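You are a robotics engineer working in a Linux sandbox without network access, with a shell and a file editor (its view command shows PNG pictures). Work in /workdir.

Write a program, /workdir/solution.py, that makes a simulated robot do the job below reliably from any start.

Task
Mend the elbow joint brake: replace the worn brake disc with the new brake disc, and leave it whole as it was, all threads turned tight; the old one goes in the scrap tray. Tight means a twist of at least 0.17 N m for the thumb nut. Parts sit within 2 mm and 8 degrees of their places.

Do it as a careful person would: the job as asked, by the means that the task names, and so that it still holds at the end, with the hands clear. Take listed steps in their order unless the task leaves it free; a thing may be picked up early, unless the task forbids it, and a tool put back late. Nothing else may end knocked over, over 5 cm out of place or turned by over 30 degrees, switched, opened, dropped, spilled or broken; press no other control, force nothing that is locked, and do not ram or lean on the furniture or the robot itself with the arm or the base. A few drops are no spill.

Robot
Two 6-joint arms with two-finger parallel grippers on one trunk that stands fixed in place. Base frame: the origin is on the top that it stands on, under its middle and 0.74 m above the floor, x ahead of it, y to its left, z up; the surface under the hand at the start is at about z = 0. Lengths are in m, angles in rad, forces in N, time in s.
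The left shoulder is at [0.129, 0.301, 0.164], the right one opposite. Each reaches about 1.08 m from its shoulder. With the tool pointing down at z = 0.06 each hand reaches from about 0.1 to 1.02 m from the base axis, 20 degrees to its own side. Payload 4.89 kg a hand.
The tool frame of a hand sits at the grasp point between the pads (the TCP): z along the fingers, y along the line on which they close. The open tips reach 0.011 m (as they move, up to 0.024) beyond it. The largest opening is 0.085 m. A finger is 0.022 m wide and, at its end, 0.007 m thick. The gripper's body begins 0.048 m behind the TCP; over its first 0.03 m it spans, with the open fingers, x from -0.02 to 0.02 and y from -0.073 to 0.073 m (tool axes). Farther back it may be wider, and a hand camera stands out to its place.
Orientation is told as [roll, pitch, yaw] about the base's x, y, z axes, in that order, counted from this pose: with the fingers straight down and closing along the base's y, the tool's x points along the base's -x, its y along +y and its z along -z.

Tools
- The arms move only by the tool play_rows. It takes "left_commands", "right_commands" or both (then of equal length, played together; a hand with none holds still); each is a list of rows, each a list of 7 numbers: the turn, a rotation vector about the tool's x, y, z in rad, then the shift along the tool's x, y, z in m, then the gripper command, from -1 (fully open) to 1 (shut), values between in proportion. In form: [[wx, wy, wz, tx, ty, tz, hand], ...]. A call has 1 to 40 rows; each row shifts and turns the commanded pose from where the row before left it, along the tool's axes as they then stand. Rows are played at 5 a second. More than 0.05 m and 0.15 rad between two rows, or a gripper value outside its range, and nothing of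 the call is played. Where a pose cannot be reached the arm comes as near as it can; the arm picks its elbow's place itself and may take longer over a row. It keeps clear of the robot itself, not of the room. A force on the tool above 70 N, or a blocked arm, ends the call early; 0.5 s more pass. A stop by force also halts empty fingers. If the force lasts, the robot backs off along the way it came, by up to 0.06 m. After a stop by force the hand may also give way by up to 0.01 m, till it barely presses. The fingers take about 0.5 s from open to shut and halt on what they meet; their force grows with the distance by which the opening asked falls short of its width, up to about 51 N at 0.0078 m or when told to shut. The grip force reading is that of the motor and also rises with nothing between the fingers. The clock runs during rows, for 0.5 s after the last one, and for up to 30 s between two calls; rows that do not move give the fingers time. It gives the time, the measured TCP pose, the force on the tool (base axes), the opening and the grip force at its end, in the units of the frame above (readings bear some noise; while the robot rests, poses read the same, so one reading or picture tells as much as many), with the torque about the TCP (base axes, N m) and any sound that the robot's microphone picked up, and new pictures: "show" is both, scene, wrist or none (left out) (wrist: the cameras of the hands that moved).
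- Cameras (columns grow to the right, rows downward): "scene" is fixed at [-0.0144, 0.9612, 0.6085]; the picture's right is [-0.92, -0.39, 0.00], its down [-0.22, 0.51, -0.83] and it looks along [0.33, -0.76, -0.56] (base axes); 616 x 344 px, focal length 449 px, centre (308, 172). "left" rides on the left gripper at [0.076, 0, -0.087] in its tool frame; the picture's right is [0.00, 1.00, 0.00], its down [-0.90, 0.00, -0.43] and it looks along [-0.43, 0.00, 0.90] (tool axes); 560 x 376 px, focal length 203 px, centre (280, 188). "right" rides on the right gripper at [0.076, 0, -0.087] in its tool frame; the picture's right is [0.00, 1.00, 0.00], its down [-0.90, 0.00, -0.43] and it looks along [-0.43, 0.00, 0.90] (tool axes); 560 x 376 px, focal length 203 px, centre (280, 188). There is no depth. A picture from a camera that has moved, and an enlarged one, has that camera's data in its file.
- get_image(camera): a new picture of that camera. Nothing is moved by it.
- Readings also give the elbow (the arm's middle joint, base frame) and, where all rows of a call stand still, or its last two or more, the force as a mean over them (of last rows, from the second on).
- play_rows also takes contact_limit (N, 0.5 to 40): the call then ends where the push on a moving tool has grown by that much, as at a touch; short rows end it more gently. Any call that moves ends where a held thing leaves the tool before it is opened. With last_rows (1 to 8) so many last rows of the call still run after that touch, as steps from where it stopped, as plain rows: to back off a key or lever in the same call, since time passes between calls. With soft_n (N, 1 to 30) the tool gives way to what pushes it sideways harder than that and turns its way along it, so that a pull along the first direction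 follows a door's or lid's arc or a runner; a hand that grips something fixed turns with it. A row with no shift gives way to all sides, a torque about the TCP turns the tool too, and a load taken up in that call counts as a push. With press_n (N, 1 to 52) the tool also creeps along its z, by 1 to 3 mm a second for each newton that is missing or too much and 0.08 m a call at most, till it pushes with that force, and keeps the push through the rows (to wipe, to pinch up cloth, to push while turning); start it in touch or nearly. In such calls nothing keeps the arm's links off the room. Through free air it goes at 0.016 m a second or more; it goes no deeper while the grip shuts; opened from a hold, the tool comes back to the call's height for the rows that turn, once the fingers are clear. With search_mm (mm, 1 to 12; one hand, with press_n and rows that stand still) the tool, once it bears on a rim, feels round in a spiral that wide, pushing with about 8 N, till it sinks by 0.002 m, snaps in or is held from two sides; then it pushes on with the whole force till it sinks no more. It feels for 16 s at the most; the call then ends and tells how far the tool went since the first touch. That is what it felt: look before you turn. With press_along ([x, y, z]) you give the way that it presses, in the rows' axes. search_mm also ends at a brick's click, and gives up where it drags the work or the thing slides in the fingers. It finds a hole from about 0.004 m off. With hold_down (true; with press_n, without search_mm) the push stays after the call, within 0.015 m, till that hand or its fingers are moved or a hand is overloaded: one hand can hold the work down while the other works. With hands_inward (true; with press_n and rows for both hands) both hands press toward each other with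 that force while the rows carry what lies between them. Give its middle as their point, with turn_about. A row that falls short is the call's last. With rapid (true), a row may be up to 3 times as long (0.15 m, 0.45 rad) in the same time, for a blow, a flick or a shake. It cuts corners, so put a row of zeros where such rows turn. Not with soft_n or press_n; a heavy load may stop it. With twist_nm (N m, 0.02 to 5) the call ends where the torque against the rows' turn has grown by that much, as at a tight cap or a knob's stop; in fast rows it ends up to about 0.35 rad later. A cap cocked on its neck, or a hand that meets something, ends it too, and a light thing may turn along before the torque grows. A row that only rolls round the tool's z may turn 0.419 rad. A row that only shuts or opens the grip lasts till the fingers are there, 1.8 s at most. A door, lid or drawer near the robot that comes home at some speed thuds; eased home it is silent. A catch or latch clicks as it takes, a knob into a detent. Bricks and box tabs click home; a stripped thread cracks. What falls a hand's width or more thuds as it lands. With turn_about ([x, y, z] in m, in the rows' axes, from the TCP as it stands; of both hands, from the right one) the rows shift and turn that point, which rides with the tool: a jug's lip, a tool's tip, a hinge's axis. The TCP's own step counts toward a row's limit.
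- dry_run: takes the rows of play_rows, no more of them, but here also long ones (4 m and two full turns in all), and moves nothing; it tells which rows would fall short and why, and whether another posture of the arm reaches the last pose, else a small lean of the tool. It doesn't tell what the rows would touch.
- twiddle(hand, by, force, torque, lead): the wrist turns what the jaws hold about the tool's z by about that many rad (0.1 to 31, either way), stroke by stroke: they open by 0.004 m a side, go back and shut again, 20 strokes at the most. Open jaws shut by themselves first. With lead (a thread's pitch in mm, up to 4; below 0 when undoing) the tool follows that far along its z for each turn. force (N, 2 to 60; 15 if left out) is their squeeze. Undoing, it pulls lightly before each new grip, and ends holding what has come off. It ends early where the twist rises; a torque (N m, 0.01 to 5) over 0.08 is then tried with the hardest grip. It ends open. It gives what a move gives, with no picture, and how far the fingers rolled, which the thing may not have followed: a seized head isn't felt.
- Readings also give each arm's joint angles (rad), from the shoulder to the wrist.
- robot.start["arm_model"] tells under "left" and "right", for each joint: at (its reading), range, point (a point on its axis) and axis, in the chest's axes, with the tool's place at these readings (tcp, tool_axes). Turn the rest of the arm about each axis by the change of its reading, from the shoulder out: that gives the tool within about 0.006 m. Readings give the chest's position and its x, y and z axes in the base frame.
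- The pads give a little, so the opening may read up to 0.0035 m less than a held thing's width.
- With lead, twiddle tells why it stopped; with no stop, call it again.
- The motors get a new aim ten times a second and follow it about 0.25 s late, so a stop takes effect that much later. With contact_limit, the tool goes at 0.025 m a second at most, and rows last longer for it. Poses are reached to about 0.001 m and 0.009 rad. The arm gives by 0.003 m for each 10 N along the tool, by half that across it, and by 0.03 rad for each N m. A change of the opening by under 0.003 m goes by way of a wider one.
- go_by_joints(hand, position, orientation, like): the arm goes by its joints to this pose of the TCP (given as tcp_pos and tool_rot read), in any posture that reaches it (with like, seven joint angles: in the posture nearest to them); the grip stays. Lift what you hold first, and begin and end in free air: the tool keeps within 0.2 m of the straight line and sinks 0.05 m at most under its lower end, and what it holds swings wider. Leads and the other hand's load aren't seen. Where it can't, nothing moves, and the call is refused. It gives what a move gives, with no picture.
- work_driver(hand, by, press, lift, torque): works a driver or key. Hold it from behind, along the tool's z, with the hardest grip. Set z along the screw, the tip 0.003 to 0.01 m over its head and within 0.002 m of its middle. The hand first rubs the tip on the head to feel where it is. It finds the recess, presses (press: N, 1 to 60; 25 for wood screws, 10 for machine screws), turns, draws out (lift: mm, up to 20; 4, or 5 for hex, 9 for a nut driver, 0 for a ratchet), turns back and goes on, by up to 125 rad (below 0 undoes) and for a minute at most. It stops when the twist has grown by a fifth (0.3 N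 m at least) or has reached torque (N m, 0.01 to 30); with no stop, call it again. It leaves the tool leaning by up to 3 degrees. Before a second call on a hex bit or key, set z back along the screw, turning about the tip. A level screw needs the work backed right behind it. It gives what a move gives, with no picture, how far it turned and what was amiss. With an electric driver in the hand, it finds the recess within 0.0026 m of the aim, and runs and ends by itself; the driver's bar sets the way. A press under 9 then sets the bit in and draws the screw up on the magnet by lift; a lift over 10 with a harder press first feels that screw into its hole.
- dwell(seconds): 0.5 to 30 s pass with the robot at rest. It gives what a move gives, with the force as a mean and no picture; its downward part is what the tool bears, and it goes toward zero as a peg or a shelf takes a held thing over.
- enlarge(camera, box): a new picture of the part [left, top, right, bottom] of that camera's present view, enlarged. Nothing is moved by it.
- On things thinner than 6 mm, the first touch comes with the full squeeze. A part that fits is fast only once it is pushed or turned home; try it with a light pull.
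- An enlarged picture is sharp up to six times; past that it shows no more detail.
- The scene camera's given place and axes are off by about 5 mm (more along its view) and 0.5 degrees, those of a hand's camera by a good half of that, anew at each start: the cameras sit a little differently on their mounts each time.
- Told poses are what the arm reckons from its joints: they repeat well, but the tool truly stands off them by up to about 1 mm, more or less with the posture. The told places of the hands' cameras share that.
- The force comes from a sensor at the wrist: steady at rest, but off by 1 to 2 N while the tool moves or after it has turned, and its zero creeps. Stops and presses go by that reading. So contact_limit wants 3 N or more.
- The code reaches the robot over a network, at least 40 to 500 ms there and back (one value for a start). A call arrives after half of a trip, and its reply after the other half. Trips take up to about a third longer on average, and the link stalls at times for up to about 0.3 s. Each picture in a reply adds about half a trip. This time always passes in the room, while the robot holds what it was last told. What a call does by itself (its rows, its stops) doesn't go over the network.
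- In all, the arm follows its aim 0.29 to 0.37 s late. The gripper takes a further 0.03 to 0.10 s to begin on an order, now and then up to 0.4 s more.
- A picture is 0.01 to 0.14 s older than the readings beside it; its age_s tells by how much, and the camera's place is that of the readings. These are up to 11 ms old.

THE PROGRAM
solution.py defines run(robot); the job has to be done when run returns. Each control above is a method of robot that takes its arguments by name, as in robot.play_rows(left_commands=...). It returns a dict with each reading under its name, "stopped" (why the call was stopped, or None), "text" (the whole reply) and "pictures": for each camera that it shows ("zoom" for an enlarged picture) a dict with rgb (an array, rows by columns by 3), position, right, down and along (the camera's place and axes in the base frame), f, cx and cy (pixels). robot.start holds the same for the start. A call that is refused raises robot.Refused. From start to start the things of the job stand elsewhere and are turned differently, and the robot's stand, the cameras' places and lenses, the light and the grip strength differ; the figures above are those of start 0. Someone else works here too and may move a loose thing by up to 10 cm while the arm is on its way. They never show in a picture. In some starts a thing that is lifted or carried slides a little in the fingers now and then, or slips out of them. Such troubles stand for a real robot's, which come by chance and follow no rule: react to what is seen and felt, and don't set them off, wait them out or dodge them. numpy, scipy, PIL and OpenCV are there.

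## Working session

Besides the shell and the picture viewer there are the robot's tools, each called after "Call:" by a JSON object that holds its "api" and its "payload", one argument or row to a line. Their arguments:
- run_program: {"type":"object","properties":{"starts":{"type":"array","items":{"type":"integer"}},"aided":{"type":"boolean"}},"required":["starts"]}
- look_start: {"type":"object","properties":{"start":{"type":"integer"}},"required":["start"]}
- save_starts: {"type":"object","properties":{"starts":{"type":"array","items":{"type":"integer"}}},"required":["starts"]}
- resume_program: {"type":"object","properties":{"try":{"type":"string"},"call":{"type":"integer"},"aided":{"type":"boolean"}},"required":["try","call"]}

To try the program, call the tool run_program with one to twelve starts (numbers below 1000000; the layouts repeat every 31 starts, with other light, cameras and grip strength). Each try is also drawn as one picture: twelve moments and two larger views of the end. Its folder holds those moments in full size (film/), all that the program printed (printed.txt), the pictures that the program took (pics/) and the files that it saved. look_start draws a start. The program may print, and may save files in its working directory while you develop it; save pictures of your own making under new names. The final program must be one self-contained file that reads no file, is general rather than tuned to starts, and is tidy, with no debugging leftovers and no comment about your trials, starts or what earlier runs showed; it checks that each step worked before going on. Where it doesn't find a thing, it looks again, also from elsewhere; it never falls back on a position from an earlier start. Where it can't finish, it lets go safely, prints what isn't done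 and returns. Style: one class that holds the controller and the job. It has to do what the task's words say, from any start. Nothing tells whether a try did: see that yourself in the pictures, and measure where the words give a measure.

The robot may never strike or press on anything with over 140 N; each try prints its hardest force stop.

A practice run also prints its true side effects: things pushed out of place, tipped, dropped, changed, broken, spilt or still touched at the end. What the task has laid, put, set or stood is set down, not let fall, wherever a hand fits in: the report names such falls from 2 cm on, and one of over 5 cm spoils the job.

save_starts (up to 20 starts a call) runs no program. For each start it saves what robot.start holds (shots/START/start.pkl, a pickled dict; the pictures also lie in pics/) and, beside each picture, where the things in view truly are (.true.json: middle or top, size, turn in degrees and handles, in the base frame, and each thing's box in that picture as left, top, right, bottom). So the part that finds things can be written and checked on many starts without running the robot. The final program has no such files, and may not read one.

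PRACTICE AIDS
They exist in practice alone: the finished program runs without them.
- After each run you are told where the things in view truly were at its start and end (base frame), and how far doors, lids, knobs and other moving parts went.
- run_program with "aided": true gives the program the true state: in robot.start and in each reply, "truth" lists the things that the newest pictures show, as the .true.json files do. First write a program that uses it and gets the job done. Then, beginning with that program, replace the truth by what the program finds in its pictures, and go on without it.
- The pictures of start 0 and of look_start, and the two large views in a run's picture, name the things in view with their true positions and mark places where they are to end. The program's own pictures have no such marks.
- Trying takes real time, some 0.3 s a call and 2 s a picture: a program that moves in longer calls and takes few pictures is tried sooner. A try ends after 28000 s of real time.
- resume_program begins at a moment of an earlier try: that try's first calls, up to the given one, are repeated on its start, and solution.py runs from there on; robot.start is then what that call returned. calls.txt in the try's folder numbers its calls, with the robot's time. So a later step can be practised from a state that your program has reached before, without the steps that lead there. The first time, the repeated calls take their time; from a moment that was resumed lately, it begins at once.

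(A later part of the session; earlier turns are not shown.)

```bash
cd /workdir && ls -la . tools runs v shots | head -150 && cat tools/base.py
```

```text
.:
total 36
drwxr-xr-x  8 agent agent 4096 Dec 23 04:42 .
drwxr-xr-x 22 root  root  4096 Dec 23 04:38 ..
drwxr-xr-x  2 agent agent 4096 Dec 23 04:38 pics
drwxr-xr-x 14 agent agent 4096 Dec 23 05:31 runs
drwxr-xr-x 22 agent agent 4096 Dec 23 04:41 shots
-rw-r--r--  1 agent agent 3554 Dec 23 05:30 solution.py
drwxr-xr-x  3 agent agent 4096 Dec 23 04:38 start0
drwxr-xr-x  2 agent agent 4096 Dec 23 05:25 tools
drwxr-xr-x  2 agent agent 4096 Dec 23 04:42 v

runs:
total 56
drwxr-xr-x 14 agent agent 4096 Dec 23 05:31 .
drwxr-xr-x  8 agent agent 4096 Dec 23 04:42 ..
drwxr-xr-x  4 agent agent 4096 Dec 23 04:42 002_start0
drwxr-xr-x  4 agent agent 4096 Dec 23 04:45 003_start0
drwxr-xr-x  4 agent agent 4096 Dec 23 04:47 004_start0
drwxr-xr-x  4 agent agent 4096 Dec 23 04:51 005_start0
drwxr-xr-x  4 agent agent 4096 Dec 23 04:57 006_start0
drwxr-xr-x  4 agent agent 4096 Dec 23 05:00 007_start0
drwxr-xr-x  4 agent agent 4096 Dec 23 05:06 008_start0
drwxr-xr-x  4 agent agent 4096 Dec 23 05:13 009_start0
drwxr-xr-x  4 agent agent 4096 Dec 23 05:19 010_start0
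drwxr-xr-x  4 agent agent 4096 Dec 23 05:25 011_start0
drwxr-xr-x  4 agent agent 4096 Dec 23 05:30 012_start0
drwxr-xr-x  4 agent agent 4096 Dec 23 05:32 013_start0

shots:
total 88
drwxr-xr-x 22 agent agent 4096 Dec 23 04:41 .
drwxr-xr-x  8 agent agent 4096 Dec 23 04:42 ..
drwxr-xr-x  3 agent agent 4096 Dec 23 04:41 0
drwxr-xr-x  3 agent agent 4096 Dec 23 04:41 1
drwxr-xr-x  3 agent agent 4096 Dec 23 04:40 10
drwxr-xr-x  3 agent agent 4096 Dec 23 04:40 11
drwxr-xr-x  3 agent agent 4096 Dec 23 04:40 12
drwxr-xr-x  3 agent agent 4096 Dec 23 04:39 13
drwxr-xr-x  3 agent agent 4096 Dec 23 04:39 14
drwxr-xr-x  3 agent agent 4096 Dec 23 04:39 15
drwxr-xr-x  3 agent agent 4096 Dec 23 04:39 16
drwxr-xr-x  3 agent agent 4096 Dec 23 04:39 17
drwxr-xr-x  3 agent agent 4096 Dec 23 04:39 18
drwxr-xr-x  3 agent agent 4096 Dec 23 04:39 19
drwxr-xr-x  3 agent agent 4096 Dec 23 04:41 2
drwxr-xr-x  3 agent agent 4096 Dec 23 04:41 3
drwxr-xr-x  3 agent agent 4096 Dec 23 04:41 4
drwxr-xr-x  3 agent agent 4096 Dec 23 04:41 5
drwxr-xr-x  3 agent agent 4096 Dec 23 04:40 6
drwxr-xr-x  3 agent agent 4096 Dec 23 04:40 7
drwxr-xr-x  3 agent agent 4096 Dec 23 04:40 8
drwxr-xr-x  3 agent agent 4096 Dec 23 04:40 9

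tools:
total 28
drwxr-xr-x 2 agent agent 4096 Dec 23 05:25 .
drwxr-xr-x 8 agent agent 4096 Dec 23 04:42 ..
-rw-r--r-- 1 agent agent 3037 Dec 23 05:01 base.py
-rw-r--r-- 1 agent agent  918 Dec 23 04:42 lay.py
-rw-r--r-- 1 agent agent  138 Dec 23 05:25 lg.sh
-rw-r--r-- 1 agent agent  639 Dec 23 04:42 mont.py
-rw-r--r-- 1 agent agent  398 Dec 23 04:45 pp.py

v:
total 8340
drwxr-xr-x 2 agent agent    4096 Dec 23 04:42 .
drwxr-xr-x 8 agent agent    4096 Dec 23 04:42 ..
-rw-r--r-- 1 agent agent 4052341 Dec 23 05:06 a.png
-rw-r--r-- 1 agent agent 4474201 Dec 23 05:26 b.png
import numpy as np, cv2, pickle
from scipy.spatial.transform import Rotation as Rot
R0=np.diag([-1.,1.,-1.])
def rot(yaw,pitch=0,roll=0): return Rot.from_euler('xyz',[roll,pitch,yaw]).as_matrix()@R0
class B:
    def __init__(s,robot,h='right'):
        s.r=robot; s.st=dict(robot.start); s.h=h
        s.g=1 if s.st[h+'_grip_force']>5 else float(np.clip(1-2*s.st[h+'_grip_width']/0.085,-1,1))
        s.sync()
    def sync(s):
        h=s.h; e=s.st[h+'_tool_rot']; j=s.st[h+'_joint angles']
        y=j[0]-j[6] if h=='right' else j[6]-j[0]
        s.yaw=e[2]+2*np.pi*np.round((y-e[2])/2/np.pi)
        s.p=np.array(s.st[h+'_tcp_pos']); s.R=rot(e[2],e[1],e[0])
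    @property
    def pos(s): return np.array(s.st[s.h+'_tcp_pos'])
    def up(s,r,v=True):
        s.st.update(r); h=s.h
        if v:
            ex=[l for l in r['text'].split('\n') if not l.startswith(('left_','right_','chest','time_s','right joints allow','left joints allow'))]
            print(f"    t={r.get('time_s')} p={r.get(h+'_tcp_pos')} r={r.get(h+'_tool_rot')} F={r.get(h+'_force')} T={r.get(h+'_torque')} w={r.get(h+'_grip_width')} g={r.get(h+'_grip_force')}",ex)
        return r
    def play(s,rows,v=True,**k):
        for i in range(0,len(rows),40):
            r=s.up(s.r.play_rows(**{s.h+'_commands':rows[i:i+40]},**k),v)
            if r['stopped'] or 'press_n' in k or 'soft_n' in k: s.sync()
            if r['stopped']: break
        return r
    def rows(s,p1,yaw=None,step=0.04,ang=0.14):
        p1=np.array(p1,float); yaw=s.yaw if yaw is None else yaw
        n=int(max(1,np.ceil(np.linalg.norm(p1-s.p)/step),np.ceil(abs(yaw-s.yaw)/ang))); out=[]
        p0,y0=s.p,s.yaw
        for i in range(1,n+1):
            p=p0+(p1-p0)*i/n; R=rot(y0+(yaw-y0)*i/n)
            out.append([*map(float,Rot.from_matrix(s.R.T@R).as_rotvec()),*map(float,s.R.T@(p-s.p)),s.g]); s.p,s.R=p,R
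        s.yaw=yaw
        return out
    def go(s,p1,yaw=None,step=0.04,ang=0.14,**k):
        print('go',np.round(p1,4),yaw,k)
        return s.play(s.rows(p1,yaw,step,ang),**k)
    def roll(s,yaw,dz=0,ang=0.41,**k):
        n=int(np.ceil(abs(yaw-s.yaw)/ang)); print('roll',yaw,dz,k)
        rows=[[0,0,float(-(yaw-s.yaw)/n),0,0,float(-dz/n),s.g]]*n
        s.R=s.R@Rot.from_rotvec([0,0,-(yaw-s.yaw)]).as_matrix(); s.yaw=yaw; s.p=s.p+[0,0,dz]
        return s.play(rows,**k)
    def grip(s,w,n=1,**k):
        s.g=float(np.clip(1-2*w/0.085,-1,1)); print('grip',w)
        return s.play([[0,0,0,0,0,0,s.g]]*n,**k)
    def truth(s,n):
        return [t for t in s.st['truth'] if t['name']==n]
    def pt(s,*n):
        for t in s.st.get('truth',[]):
            if t['name'] in n: print('    T',t)
    def zoomat(s,P,size):
        p,R=s.p,s.R; c=p+R@np.array([.076,0,-.087]); d=R.T@(np.array(P)-c)
        z=d@[-.43,0,.903]; u=280+203*d[1]/z; v=188+203*(d@[-.903,0,-.43])/z
        hw=max(203*size/z/2,47); hh=hw*376/560
        u=np.clip(u,hw,560-hw); v=np.clip(v,hh,376-hh)
        return s.up(s.r.enlarge(camera=s.h,box=[int(u-hw),int(v-hh),int(u+hw),int(v+hh)]),False)
```

```bash
cd /workdir && cat solution.py | tail -80; cat tools/mont.py tools/lg.sh tools/lay.py; ls shots/0 shots/0/pics
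```

```text
import numpy as np, cv2, pickle
from scipy.spatial.transform import Rotation as Rot
R0=np.diag([-1.,1.,-1.])
def rot(yaw,pitch=0,roll=0): return Rot.from_euler('xyz',[roll,pitch,yaw]).as_matrix()@R0
class B:
    def __init__(s,robot,h='right'):
        s.r=robot; s.st=dict(robot.start); s.h=h
        s.g=1 if s.st[h+'_grip_force']>5 else float(np.clip(1-2*s.st[h+'_grip_width']/0.085,-1,1))
        s.sync()
    def sync(s):
        h=s.h; e=s.st[h+'_tool_rot']; j=s.st[h+'_joint angles']
        y=j[0]-j[6] if h=='right' else j[6]-j[0]
        s.yaw=e[2]+2*np.pi*np.round((y-e[2])/2/np.pi)
        s.p=np.array(s.st[h+'_tcp_pos']); s.R=rot(e[2],e[1],e[0])
    @property
    def pos(s): return np.array(s.st[s.h+'_tcp_pos'])
    def up(s,r,v=True):
        s.st.update(r); h=s.h
        if v:
            ex=[l for l in r['text'].split('\n') if not l.startswith(('left_','right_','chest','time_s','right joints allow','left joints allow'))]
            print(f"    t={r.get('time_s')} p={r.get(h+'_tcp_pos')} r={r.get(h+'_tool_rot')} F={r.get(h+'_force')} T={r.get(h+'_torque')} w={r.get(h+'_grip_width')} g={r.get(h+'_grip_force')}",ex)
        return r
    def play(s,rows,v=True,**k):
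        for i in range(0,len(rows),40):
            r=s.up(s.r.play_rows(**{s.h+'_commands':rows[i:i+40]},**k),v)
            if r['stopped'] or 'press_n' in k or 'soft_n' in k: s.sync()
            if r['stopped']: break
        return r
    def rows(s,p1,yaw=None,step=0.04,ang=0.14):
        p1=np.array(p1,float); yaw=s.yaw if yaw is None else yaw
        n=int(max(1,np.ceil(np.linalg.norm(p1-s.p)/step),np.ceil(abs(yaw-s.yaw)/ang))); out=[]
        p0,y0=s.p,s.yaw
        for i in range(1,n+1):
            p=p0+(p1-p0)*i/n; R=rot(y0+(yaw-y0)*i/n)
            out.append([*map(float,Rot.from_matrix(s.R.T@R).as_rotvec()),*map(float,s.R.T@(p-s.p)),s.g]); s.p,s.R=p,R
        s.yaw=yaw
        return out
    def go(s,p1,yaw=None,step=0.04,ang=0.14,**k):
        print('go',np.round(p1,4),yaw,k)
        return s.play(s.rows(p1,yaw,step,ang),**k)
    def roll(s,yaw,dz=0,ang=0.41,**k):
        n=int(np.ceil(abs(yaw-s.yaw)/ang)); print('roll',yaw,dz,k)
        rows=[[0,0,float(-(yaw-s.yaw)/n),0,0,float(-dz/n),s.g]]*n
        s.R=s.R@Rot.from_rotvec([0,0,-(yaw-s.yaw)]).as_matrix(); s.yaw=yaw; s.p=s.p+[0,0,dz]
        return s.play(rows,**k)
    def grip(s,w,n=1,**k):
        s.g=float(np.clip(1-2*w/0.085,-1,1)); print('grip',w)
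        return s.play([[0,0,0,0,0,0,s.g]]*n,**k)
    def truth(s,n):
        return [t for t in s.st['truth'] if t['name']==n]
    def pt(s,*n):
        for t in s.st.get('truth',[]):
            if t['name'] in n: print('    T',t)
    def zoomat(s,P,size):
        p,R=s.p,s.R; c=p+R@np.array([.076,0,-.087]); d=R.T@(np.array(P)-c)
        z=d@[-.43,0,.903]; u=280+203*d[1]/z; v=188+203*(d@[-.903,0,-.43])/z
        hw=max(203*size/z/2,47); hh=hw*376/560
        u=np.clip(u,hw,560-hw); v=np.clip(v,hh,376-hh)
        return s.up(s.r.enlarge(camera=s.h,box=[int(u-hw),int(v-hh),int(u+hw),int(v+hh)]),False)
def run(robot):
    b=B(robot); C=np.array([.273,.275,0]); out={}
    def shot(name,P,size):
        z=b.zoomat(P,size)['pictures']['zoom']; out.setdefault(name,[]).append(z)
    for y,z,o,s in [(0,.125,0,0),(0,.25,.076,0),(-1.6,.125,0,0),(-1.6,.14,.06,.05),(0,.14,.06,-.06),(1.57,.125,0,0),(1.57,.22,0,.06),(3.14,.125,0,0),(3.14,.15,.076,0),(3.9,.125,-.02,0)]:
        b.go(C+[o*np.cos(y)-s*np.sin(y),o*np.sin(y)+s*np.cos(y),z],y,ang=.149); shot('ring',C+[0,0,.085],.125)
    pickle.dump(out,open('views.pkl','wb'))
import sys
from PIL import Image, ImageDraw
def mont(files,out,cols=2,scale=1.0):
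    ims=[Image.open(f).convert('RGB') for f in files]
    ims=[i.resize((int(i.width*scale),int(i.height*scale)),Image.LANCZOS) for i in ims]
    w=max(i.width for i in ims);h=max(i.height for i in ims)
    rows=(len(ims)+cols-1)//cols
    M=Image.new('RGB',(w*cols,h*rows))
    for k,i in enumerate(ims):
        d=ImageDraw.Draw(i); d.text((2,2),'/'.join(files[k].split('/')[-3::2]),fill=(255,0,0))
        M.paste(i,((k%cols)*w,(k//cols)*h))
    M.save(out)
if __name__=='__main__':
    mont(sys.argv[4:],sys.argv[1],int(sys.argv[2]),float(sys.argv[3]))
cat $1/printed.txt | sed "s/the force on the tool changed.*/contact/; s/'size': [^]]*], //; s/the commanded pose.*//" | cut -c1-${2:-260}
import json,pickle,glob,numpy as np
for s in range(20):
    st=pickle.load(open(f'shots/{s}/start.pkl','rb'))
    T={}
    for c in ('scene','left','right'):
        for t in json.load(open(f'shots/{s}/pics/000_{c}.true.json'))['things']:
            T[(t['name'],tuple(t.get('centre',t.get('top'))))]=t
    print(s,'L',st['left_tcp_pos'],st['left_tool_rot'],'R',st['right_tcp_pos'],st['right_tool_rot'],'chest',st['chest position'], 'Lbase',st['arm_model']['left']['point'][0], 'cam',st['pictures']['scene']['position'])
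    print('    ',' | '.join(f"{k[0]} {list(k[1])} {t['yaw']:.0f}" for k,t in sorted(T.items()) if k[0] in('new brake disc','joint cover','scrap tray','leaflet','legend plate')))
    print('    ',set(k[0] for k in T)-{'new brake disc','joint cover','scrap tray','leaflet','legend plate','scrap'}, [(t['size']) for k,t in sorted(T.items()) if k[0] in('new brake disc','joint cover','scrap tray')])
shots/0:
pics
start.pkl

shots/0/pics:
000_left.json
000_left.png
000_left.true.json
000_right.json
000_right.png
000_right.true.json
000_scene.json
000_scene.png
000_scene.true.json
```

```bash
cd /workdir && python3 - <<'E'
import pickle,numpy as np,cv2
v=pickle.load(open('runs/013_start0/views.pkl','rb'))
print({k:(len(x),x[0]['rgb'].shape) for k,x in v.items()})
print({k:x for k,x in v['ring'][0].items() if k!='rgb'})
def mont(ims,cols,out,sc=1):
    ims=[cv2.resize(i,None,fx=sc,fy=sc,interpolation=cv2.INTER_AREA) for i in ims]
    h=max(i.shape[0] for i in ims);w=max(i.shape[1] for i in ims);rows=(len(ims)+cols-1)//cols
    M=np.zeros((h*rows,w*cols,3),np.uint8)
    for k,i in enumerate(ims): M[k//cols*h:k//cols*h+i.shape[0],k%cols*w:k%cols*w+i.shape[1]]=i
    cv2.imwrite(out,M[...,::-1])
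mont([p['rgb'] for p in v['ring']],4,'v/a.png',0.8)
v=pickle.load(open('runs/012_start0/views.pkl','rb'))
print({k:(len(x),x[0]['rgb'].shape) for k,x in v.items()})
mont([p['rgb'] for k in v for p in v[k]],6,'v/b.png',0.55)
E
python3 tools/lay.py
```

```text
{'ring': (10, (376, 560, 3))}
{'position': array([0.1971, 0.2751, 0.2114]), 'right': array([-0.0071,  1.    , -0.0022]), 'down': array([0.9023, 0.0074, 0.431 ]), 'along': array([ 0.431 ,  0.0011, -0.9024]), 'f': 657.8, 'cx': 281.6, 'cy': 126.5, 'age_s': 0.04}
{'worn_hand': (1, (376, 560, 3)), 'bare': (4, (376, 560, 3)), 'bare_close': (3, (376, 560, 3)), 'worn': (4, (376, 560, 3)), 'magnet': (3, (376, 560, 3)), 'nut': (3, (376, 560, 3)), 'cover': (3, (376, 560, 3)), 'new': (3, (376, 560, 3))}
0 L [0.4523, 0.4926, 0.3343] [0.0, 0.002, 0.0] R [0.3843, 0.0557, 0.2939] [0.0, 0.0, 0.0] chest [-0.0001, -0.0002, 0.164] Lbase [0.06, 0.42, 0.0] cam [-0.0144  0.9612  0.6085]
     joint cover [0.273, 0.275, 0.083] -90 | leaflet [0.499, 0.394, 0.133] -97 | leaflet [0.572, -0.265, 0.133] -90 | legend plate [0.308, -0.01, 0.018] -90 | new brake disc [0.227, 0.371, 0.008] 138 | scrap tray [0.292, 0.519, 0.011] -69
     {'red contact block', 'cable gland', 'green contact block'} [[0.105, 0.105, 0.078], [0.056, 0.056, 0.016], [0.11, 0.1, 0.022]]
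1 L [0.3965, 0.5248, 0.3481] [0.0, 0.0, 0.0] R [0.4704, 0.0616, 0.2872] [0.0, 0.0, 0.0] chest [0.0, 0.0001, 0.1639] Lbase [0.06, 0.42, 0.0] cam [-0.1967 -0.4232  1.0143]
     joint cover [0.323, 0.225, 0.083] -90 | leaflet [0.521, 0.381, 0.133] -94 | legend plate [0.358, -0.06, 0.018] -90 | new brake disc [0.187, 0.177, 0.008] -172 | scrap tray [0.3, 0.395, 0.011] -79
     {'red contact block', 'cable gland', 'green contact block'} [[0.105, 0.105, 0.078], [0.056, 0.056, 0.016], [0.11, 0.1, 0.022]]
2 L [0.3129, 0.7858, 0.3002] [0.0, 0.0, 0.0] R [0.4664, 0.0887, 0.3271] [0.0, 0.0, 0.0] chest [0.0001, 0.0, 0.164] Lbase [0.06, 0.42, 0.0] cam [-0.0329 -0.15    0.8551]
     joint cover [0.273, 0.275, 0.083] -90 | leaflet [0.526, 0.467, 0.133] -84 | leaflet [0.572, -0.265, 0.133] -90 | legend plate [0.308, -0.01, 0.018] -90 | new brake disc [0.156, 0.148, 0.008] 178 | scrap tray [0.286, 0.521, 0.011] -98
     {'red contact block', 'cable gland', 'green contact block'} [[0.105, 0.105, 0.078], [0.056, 0.056, 0.016], [0.11, 0.1, 0.022]]
3 L [0.3939, 0.5741, 0.2833] [0.0, -0.001, 0.003] R [0.388, 0.0109, 0.3681] [0.0, 0.0, 0.002] chest [-0.0001, -0.0001, 0.164] Lbase [0.06, 0.42, 0.0] cam [-0.077  -0.1452  0.7855]
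     joint cover [0.323, 0.225, 0.083] -90 | leaflet [0.611, 0.412, 0.133] -94 | legend plate [0.358, -0.06, 0.018] -90 | new brake disc [0.397, 0.372, 0.008] -172 | scrap tray [0.331, 0.51, 0.011] -122
     {'red contact block', 'cable gland', 'green contact block'} [[0.105, 0.105, 0.078], [0.056, 0.056, 0.016], [0.11, 0.1, 0.022]]
4 L [0.4761, 0.513, 0.3378] [0.0, 0.0, 0.0] R [0.3864, 0.0376, 0.3774] [0.0, 0.0, 0.0] chest [-0.0001, 0.0, 0.1642] Lbase [0.06, 0.42, 0.0] cam [-0.0502 -0.1689  0.8582]
     joint cover [0.323, 0.225, 0.083] -90 | leaflet [0.587, 0.431, 0.133] -82 | legend plate [0.358, -0.06, 0.018] -90 | new brake disc [0.132, 0.106, 0.008] 127 | scrap tray [0.333, 0.458, 0.011] -72
     {'red contact block', 'cable gland', 'green contact block'} [[0.105, 0.105, 0.078], [0.056, 0.056, 0.016], [0.11, 0.1, 0.022]]
5 L [0.4708, 0.5069, 0.309] [0.002, 0.002, 0.0] R [0.3871, 0.0328, 0.3814] [0.0, 0.0, 0.0] chest [0.0001, -0.0, 0.1641] Lbase [0.06, 0.42, 0.0] cam [ 0.0044 -0.2176  0.8726]
     joint cover [0.273, 0.175, 0.083] -90 | leaflet [0.538, 0.364, 0.133] -83 | legend plate [0.308, -0.11, 0.018] -90 | new brake disc [0.105, 0.146, 0.008] 75 | scrap tray [0.231, 0.427, 0.011] -106
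     {'red contact block', 'cable gland', 'green contact block'} [[0.105, 0.105, 0.078], [0.056, 0.056, 0.016], [0.11, 0.1, 0.022]]
6 L [0.4256, 0.5271, 0.3846] [-0.002, 0.002, 0.0] R [0.4664, 0.0871, 0.3039] [0.0, 0.0, 0.0] chest [-0.0001, 0.0001, 0.1642] Lbase [0.06, 0.42, 0.0] cam [0.0117 0.7306 0.8244]
     joint cover [0.273, 0.275, 0.083] -90 | leaflet [0.533, 0.391, 0.133] -94 | leaflet [0.572, -0.265, 0.133] -90 | legend plate [0.308, -0.01, 0.018] -90 | new brake disc [0.364, 0.134, 0.008] -130 | scrap tray [0.263, 0.436, 0.011] 71
     {'cable gland'} [[0.105, 0.105, 0.078], [0.056, 0.056, 0.016], [0.11, 0.1, 0.022]]
7 L [0.3542, 0.542, 0.3796] [0.0, 0.0, 0.0] R [0.3846, 0.0531, 0.3793] [0.002, 0.0, 0.0] chest [-0.0, -0.0001, 0.1641] Lbase [0.06, 0.42, 0.0] cam [-0.1929 -0.2114  0.7601]
     joint cover [0.323, 0.225, 0.083] -90 | leaflet [0.591, 0.357, 0.133] -95 | legend plate [0.358, -0.06, 0.018] -90 | new brake disc [0.148, 0.073, 0.008] 142 | scrap tray [0.274, 0.433, 0.011] -129
     {'red contact block', 'cable gland', 'green contact block'} [[0.105, 0.105, 0.078], [0.056, 0.056, 0.016], [0.11, 0.1, 0.022]]
8 L [0.4276, 0.4517, 0.2996] [0.0, 0.0, 0.0] R [0.4743, 0.0015, 0.3357] [0.001, 0.0, 0.004] chest [0.0001, -0.0002, 0.1641] Lbase [0.06, 0.42, 0.0] cam [-0.3286  1.0659  1.104 ]
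     joint cover [0.273, 0.275, 0.083] -90 | leaflet [0.477, 0.412, 0.133] -85 | leaflet [0.572, -0.265, 0.133] -90 | legend plate [0.308, -0.01, 0.018] -90 | new brake disc [0.067, 0.22, 0.008] -53 | scrap tray [0.272, 0.562, 0.011] -63
     {'cable gland'} [[0.105, 0.105, 0.078], [0.056, 0.056, 0.016], [0.11, 0.1, 0.022]]
9 L [0.4464, 0.6283, 0.3383] [0.0, 0.002, -0.002] R [0.3849, 0.0536, 0.3647] [0.001, 0.0, 0.0] chest [0.0001, 0.0001, 0.1641] Lbase [0.06, 0.42, 0.0] cam [-0.0369  1.0365  0.6958]
     joint cover [0.273, 0.275, 0.083] -90 | leaflet [0.504, 0.361, 0.133] -106 | legend plate [0.308, -0.01, 0.018] -90 | scrap tray [0.263, 0.467, 0.011] -108
     {'red contact block', 'cable gland', 'green contact block'} [[0.105, 0.105, 0.078], [0.11, 0.1, 0.022]]
10 L [0.5447, 0.5705, 0.3636] [0.0, -0.002, 0.002] R [0.3871, 0.0358, 0.3135] [0.002, -0.002, 0.0] chest [0.0003, 0.0, 0.1639] Lbase [0.06, 0.42, 0.0] cam [0.2483 0.9378 0.8007]
     joint cover [0.323, 0.225, 0.083] -90 | leaflet [0.585, 0.407, 0.133] -104 | legend plate [0.358, -0.06, 0.018] -90 | new brake disc [0.198, 0.085, 0.008] 111 | scrap tray [0.317, 0.488, 0.011] -127
     {'red contact block', 'cable gland', 'green contact block'} [[0.105, 0.105, 0.078], [0.056, 0.056, 0.016], [0.11, 0.1, 0.022]]
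11 L [0.5145, 0.5597, 0.3301] [0.0, 0.0, 0.0] R [0.4749, 0.0073, 0.3869] [0.0, 0.0, -0.002] chest [0.0002, -0.0001, 0.1641] Lbase [0.06, 0.42, 0.0] cam [-0.1583 -0.2706  0.716 ]
     joint cover [0.323, 0.225, 0.083] -90 | leaflet [0.597, 0.381, 0.133] -100 | legend plate [0.358, -0.06, 0.018] -90 | new brake disc [0.207, 0.232, 0.008] -98 | scrap tray [0.286, 0.399, 0.011] -63
     {'red contact block', 'cable gland', 'green contact block'} [[0.105, 0.105, 0.078], [0.056, 0.056, 0.016], [0.11, 0.1, 0.022]]
12 L [0.5002, 0.5472, 0.3375] [0.0, 0.0, 0.0] R [0.4653, 0.0924, 0.3009] [0.0, 0.0, 0.0] chest [0.0001, -0.0, 0.1639] Lbase [0.06, 0.42, 0.0] cam [-0.2247 -0.2885  1.1648]
     joint cover [0.323, 0.225, 0.083] -90 | leaflet [0.596, 0.37, 0.133] -101 | legend plate [0.358, -0.06, 0.018] -90 | new brake disc [0.169, 0.058, 0.008] 151 | scrap tray [0.232, 0.421, 0.011] -127
     {'red contact block', 'cable gland', 'green contact block'} [[0.105, 0.105, 0.078], [0.056, 0.056, 0.016], [0.11, 0.1, 0.022]]
13 L [0.4161, 0.5521, 0.3461] [0.0, 0.0, 0.0] R [0.3831, 0.0641, 0.3814] [0.0, 0.0, 0.0] chest [-0.0001, -0.0, 0.1638] Lbase [0.06, 0.42, 0.0] cam [0.07   0.9669 0.6003]
     joint cover [0.323, 0.225, 0.083] -90 | leaflet [0.626, 0.269, 0.133] -93 | legend plate [0.358, -0.06, 0.018] -90 | new brake disc [0.272, 0.408, 0.008] 5 | scrap tray [0.357, 0.524, 0.011] -88
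     {'red contact block', 'cable gland', 'green contact block'} [[0.105, 0.105, 0.078], [0.056, 0.056, 0.016], [0.11, 0.1, 0.022]]
14 L [0.4544, 0.5318, 0.319] [0.0, 0.0, 0.0] R [0.4745, 0.0209, 0.2809] [0.0, -0.002, 0.0] chest [0.0001, 0.0001, 0.164] Lbase [0.06, 0.42, 0.0] cam [0.0194 0.9486 0.6362]
     joint cover [0.323, 0.225, 0.083] -90 | leaflet [0.559, 0.393, 0.133] -83 | leaflet [0.622, -0.315, 0.133] -90 | legend plate [0.358, -0.06, 0.018] -90 | new brake disc [0.203, 0.298, 0.008] 36 | scrap tray [0.314, 0.482, 0.011] -106
     {'red contact block', 'cable gland', 'green contact block'} [[0.105, 0.105, 0.078], [0.056, 0.056, 0.016], [0.11, 0.1, 0.022]]
15 L [0.4259, 0.4511, 0.3351] [0.0, 0.001, 0.0] R [0.3841, 0.0608, 0.3411] [0.0, -0.002, 0.0] chest [-0.0, -0.0001, 0.1639] Lbase [0.06, 0.42, 0.0] cam [-0.0859 -0.2363  0.7505]
     joint cover [0.323, 0.225, 0.083] -90 | leaflet [0.593, 0.344, 0.133] -79 | legend plate [0.358, -0.06, 0.018] -90 | new brake disc [0.231, 0.053, 0.008] 165 | scrap tray [0.345, 0.401, 0.011] -79
     {'red contact block', 'cable gland', 'green contact block'} [[0.105, 0.105, 0.078], [0.056, 0.056, 0.016], [0.11, 0.1, 0.022]]
16 L [0.464, 0.656, 0.3787] [-0.002, 0.0, -0.002] R [0.3867, 0.0422, 0.3273] [0.0, 0.0, -0.002] chest [-0.0001, 0.0, 0.1641] Lbase [0.06, 0.42, 0.0] cam [-0.0568 -0.2277  0.8033]
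     joint cover [0.273, 0.275, 0.083] -90 | leaflet [0.486, 0.422, 0.133] -89 | leaflet [0.572, -0.265, 0.133] -90 | legend plate [0.308, -0.01, 0.018] -90 | new brake disc [0.306, 0.085, 0.008] -109
     {'red contact block', 'cable gland', 'green contact block'} [[0.105, 0.105, 0.078], [0.056, 0.056, 0.016]]
17 L [0.4499, 0.6023, 0.2874] [0.002, -0.002, 0.0] R [0.3875, 0.0294, 0.3633] [0.0, 0.0, 0.0] chest [-0.0001, 0.0001, 0.164] Lbase [0.06, 0.42, 0.0] cam [-0.0016  0.7926  0.8712]
     joint cover [0.273, 0.275, 0.083] -90 | leaflet [0.478, 0.392, 0.133] -98 | leaflet [0.572, -0.265, 0.133] -90 | legend plate [0.308, -0.01, 0.018] -90 | new brake disc [0.215, 0.422, 0.008] -165 | scrap tray [0.235, 0.584, 0.011] -111
     {'red contact block', 'cable gland', 'green contact block'} [[0.105, 0.105, 0.078], [0.056, 0.056, 0.016], [0.11, 0.1, 0.022]]
18 L [0.4032, 0.6102, 0.3265] [0.0, 0.0, 0.0] R [0.474, 0.0218, 0.3854] [0.0, 0.0, 0.0] chest [-0.0002, -0.0001, 0.164] Lbase [0.06, 0.42, 0.0] cam [-0.0976 -0.3529  1.1584]
     joint cover [0.323, 0.225, 0.083] -90 | leaflet [0.558, 0.36, 0.133] -75 | legend plate [0.358, -0.06, 0.018] -90 | new brake disc [0.216, 0.105, 0.008] 57 | scrap tray [0.336, 0.448, 0.011] -87
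     {'red contact block', 'cable gland', 'green contact block'} [[0.105, 0.105, 0.078], [0.056, 0.056, 0.016], [0.11, 0.1, 0.022]]
19 L [0.3991, 0.4602, 0.3735] [0.0, 0.0, 0.0] R [0.4744, 0.0202, 0.2825] [0.0, -0.002, 0.0] chest [-0.0001, -0.0, 0.164] Lbase [0.06, 0.42, 0.0] cam [-0.1748  0.6931  0.6899]
     joint cover [0.323, 0.225, 0.083] -90 | leaflet [0.622, -0.315, 0.133] -90 | leaflet [0.628, 0.319, 0.133] -89 | legend plate [0.358, -0.06, 0.018] -90 | new brake disc [0.407, 0.092, 0.008] -51 | scrap tray [0.276, 0.424, 0.011] -111
     {'red contact block', 'cable gland'} [[0.105, 0.105, 0.078], [0.056, 0.056, 0.016], [0.11, 0.1, 0.022]]
```

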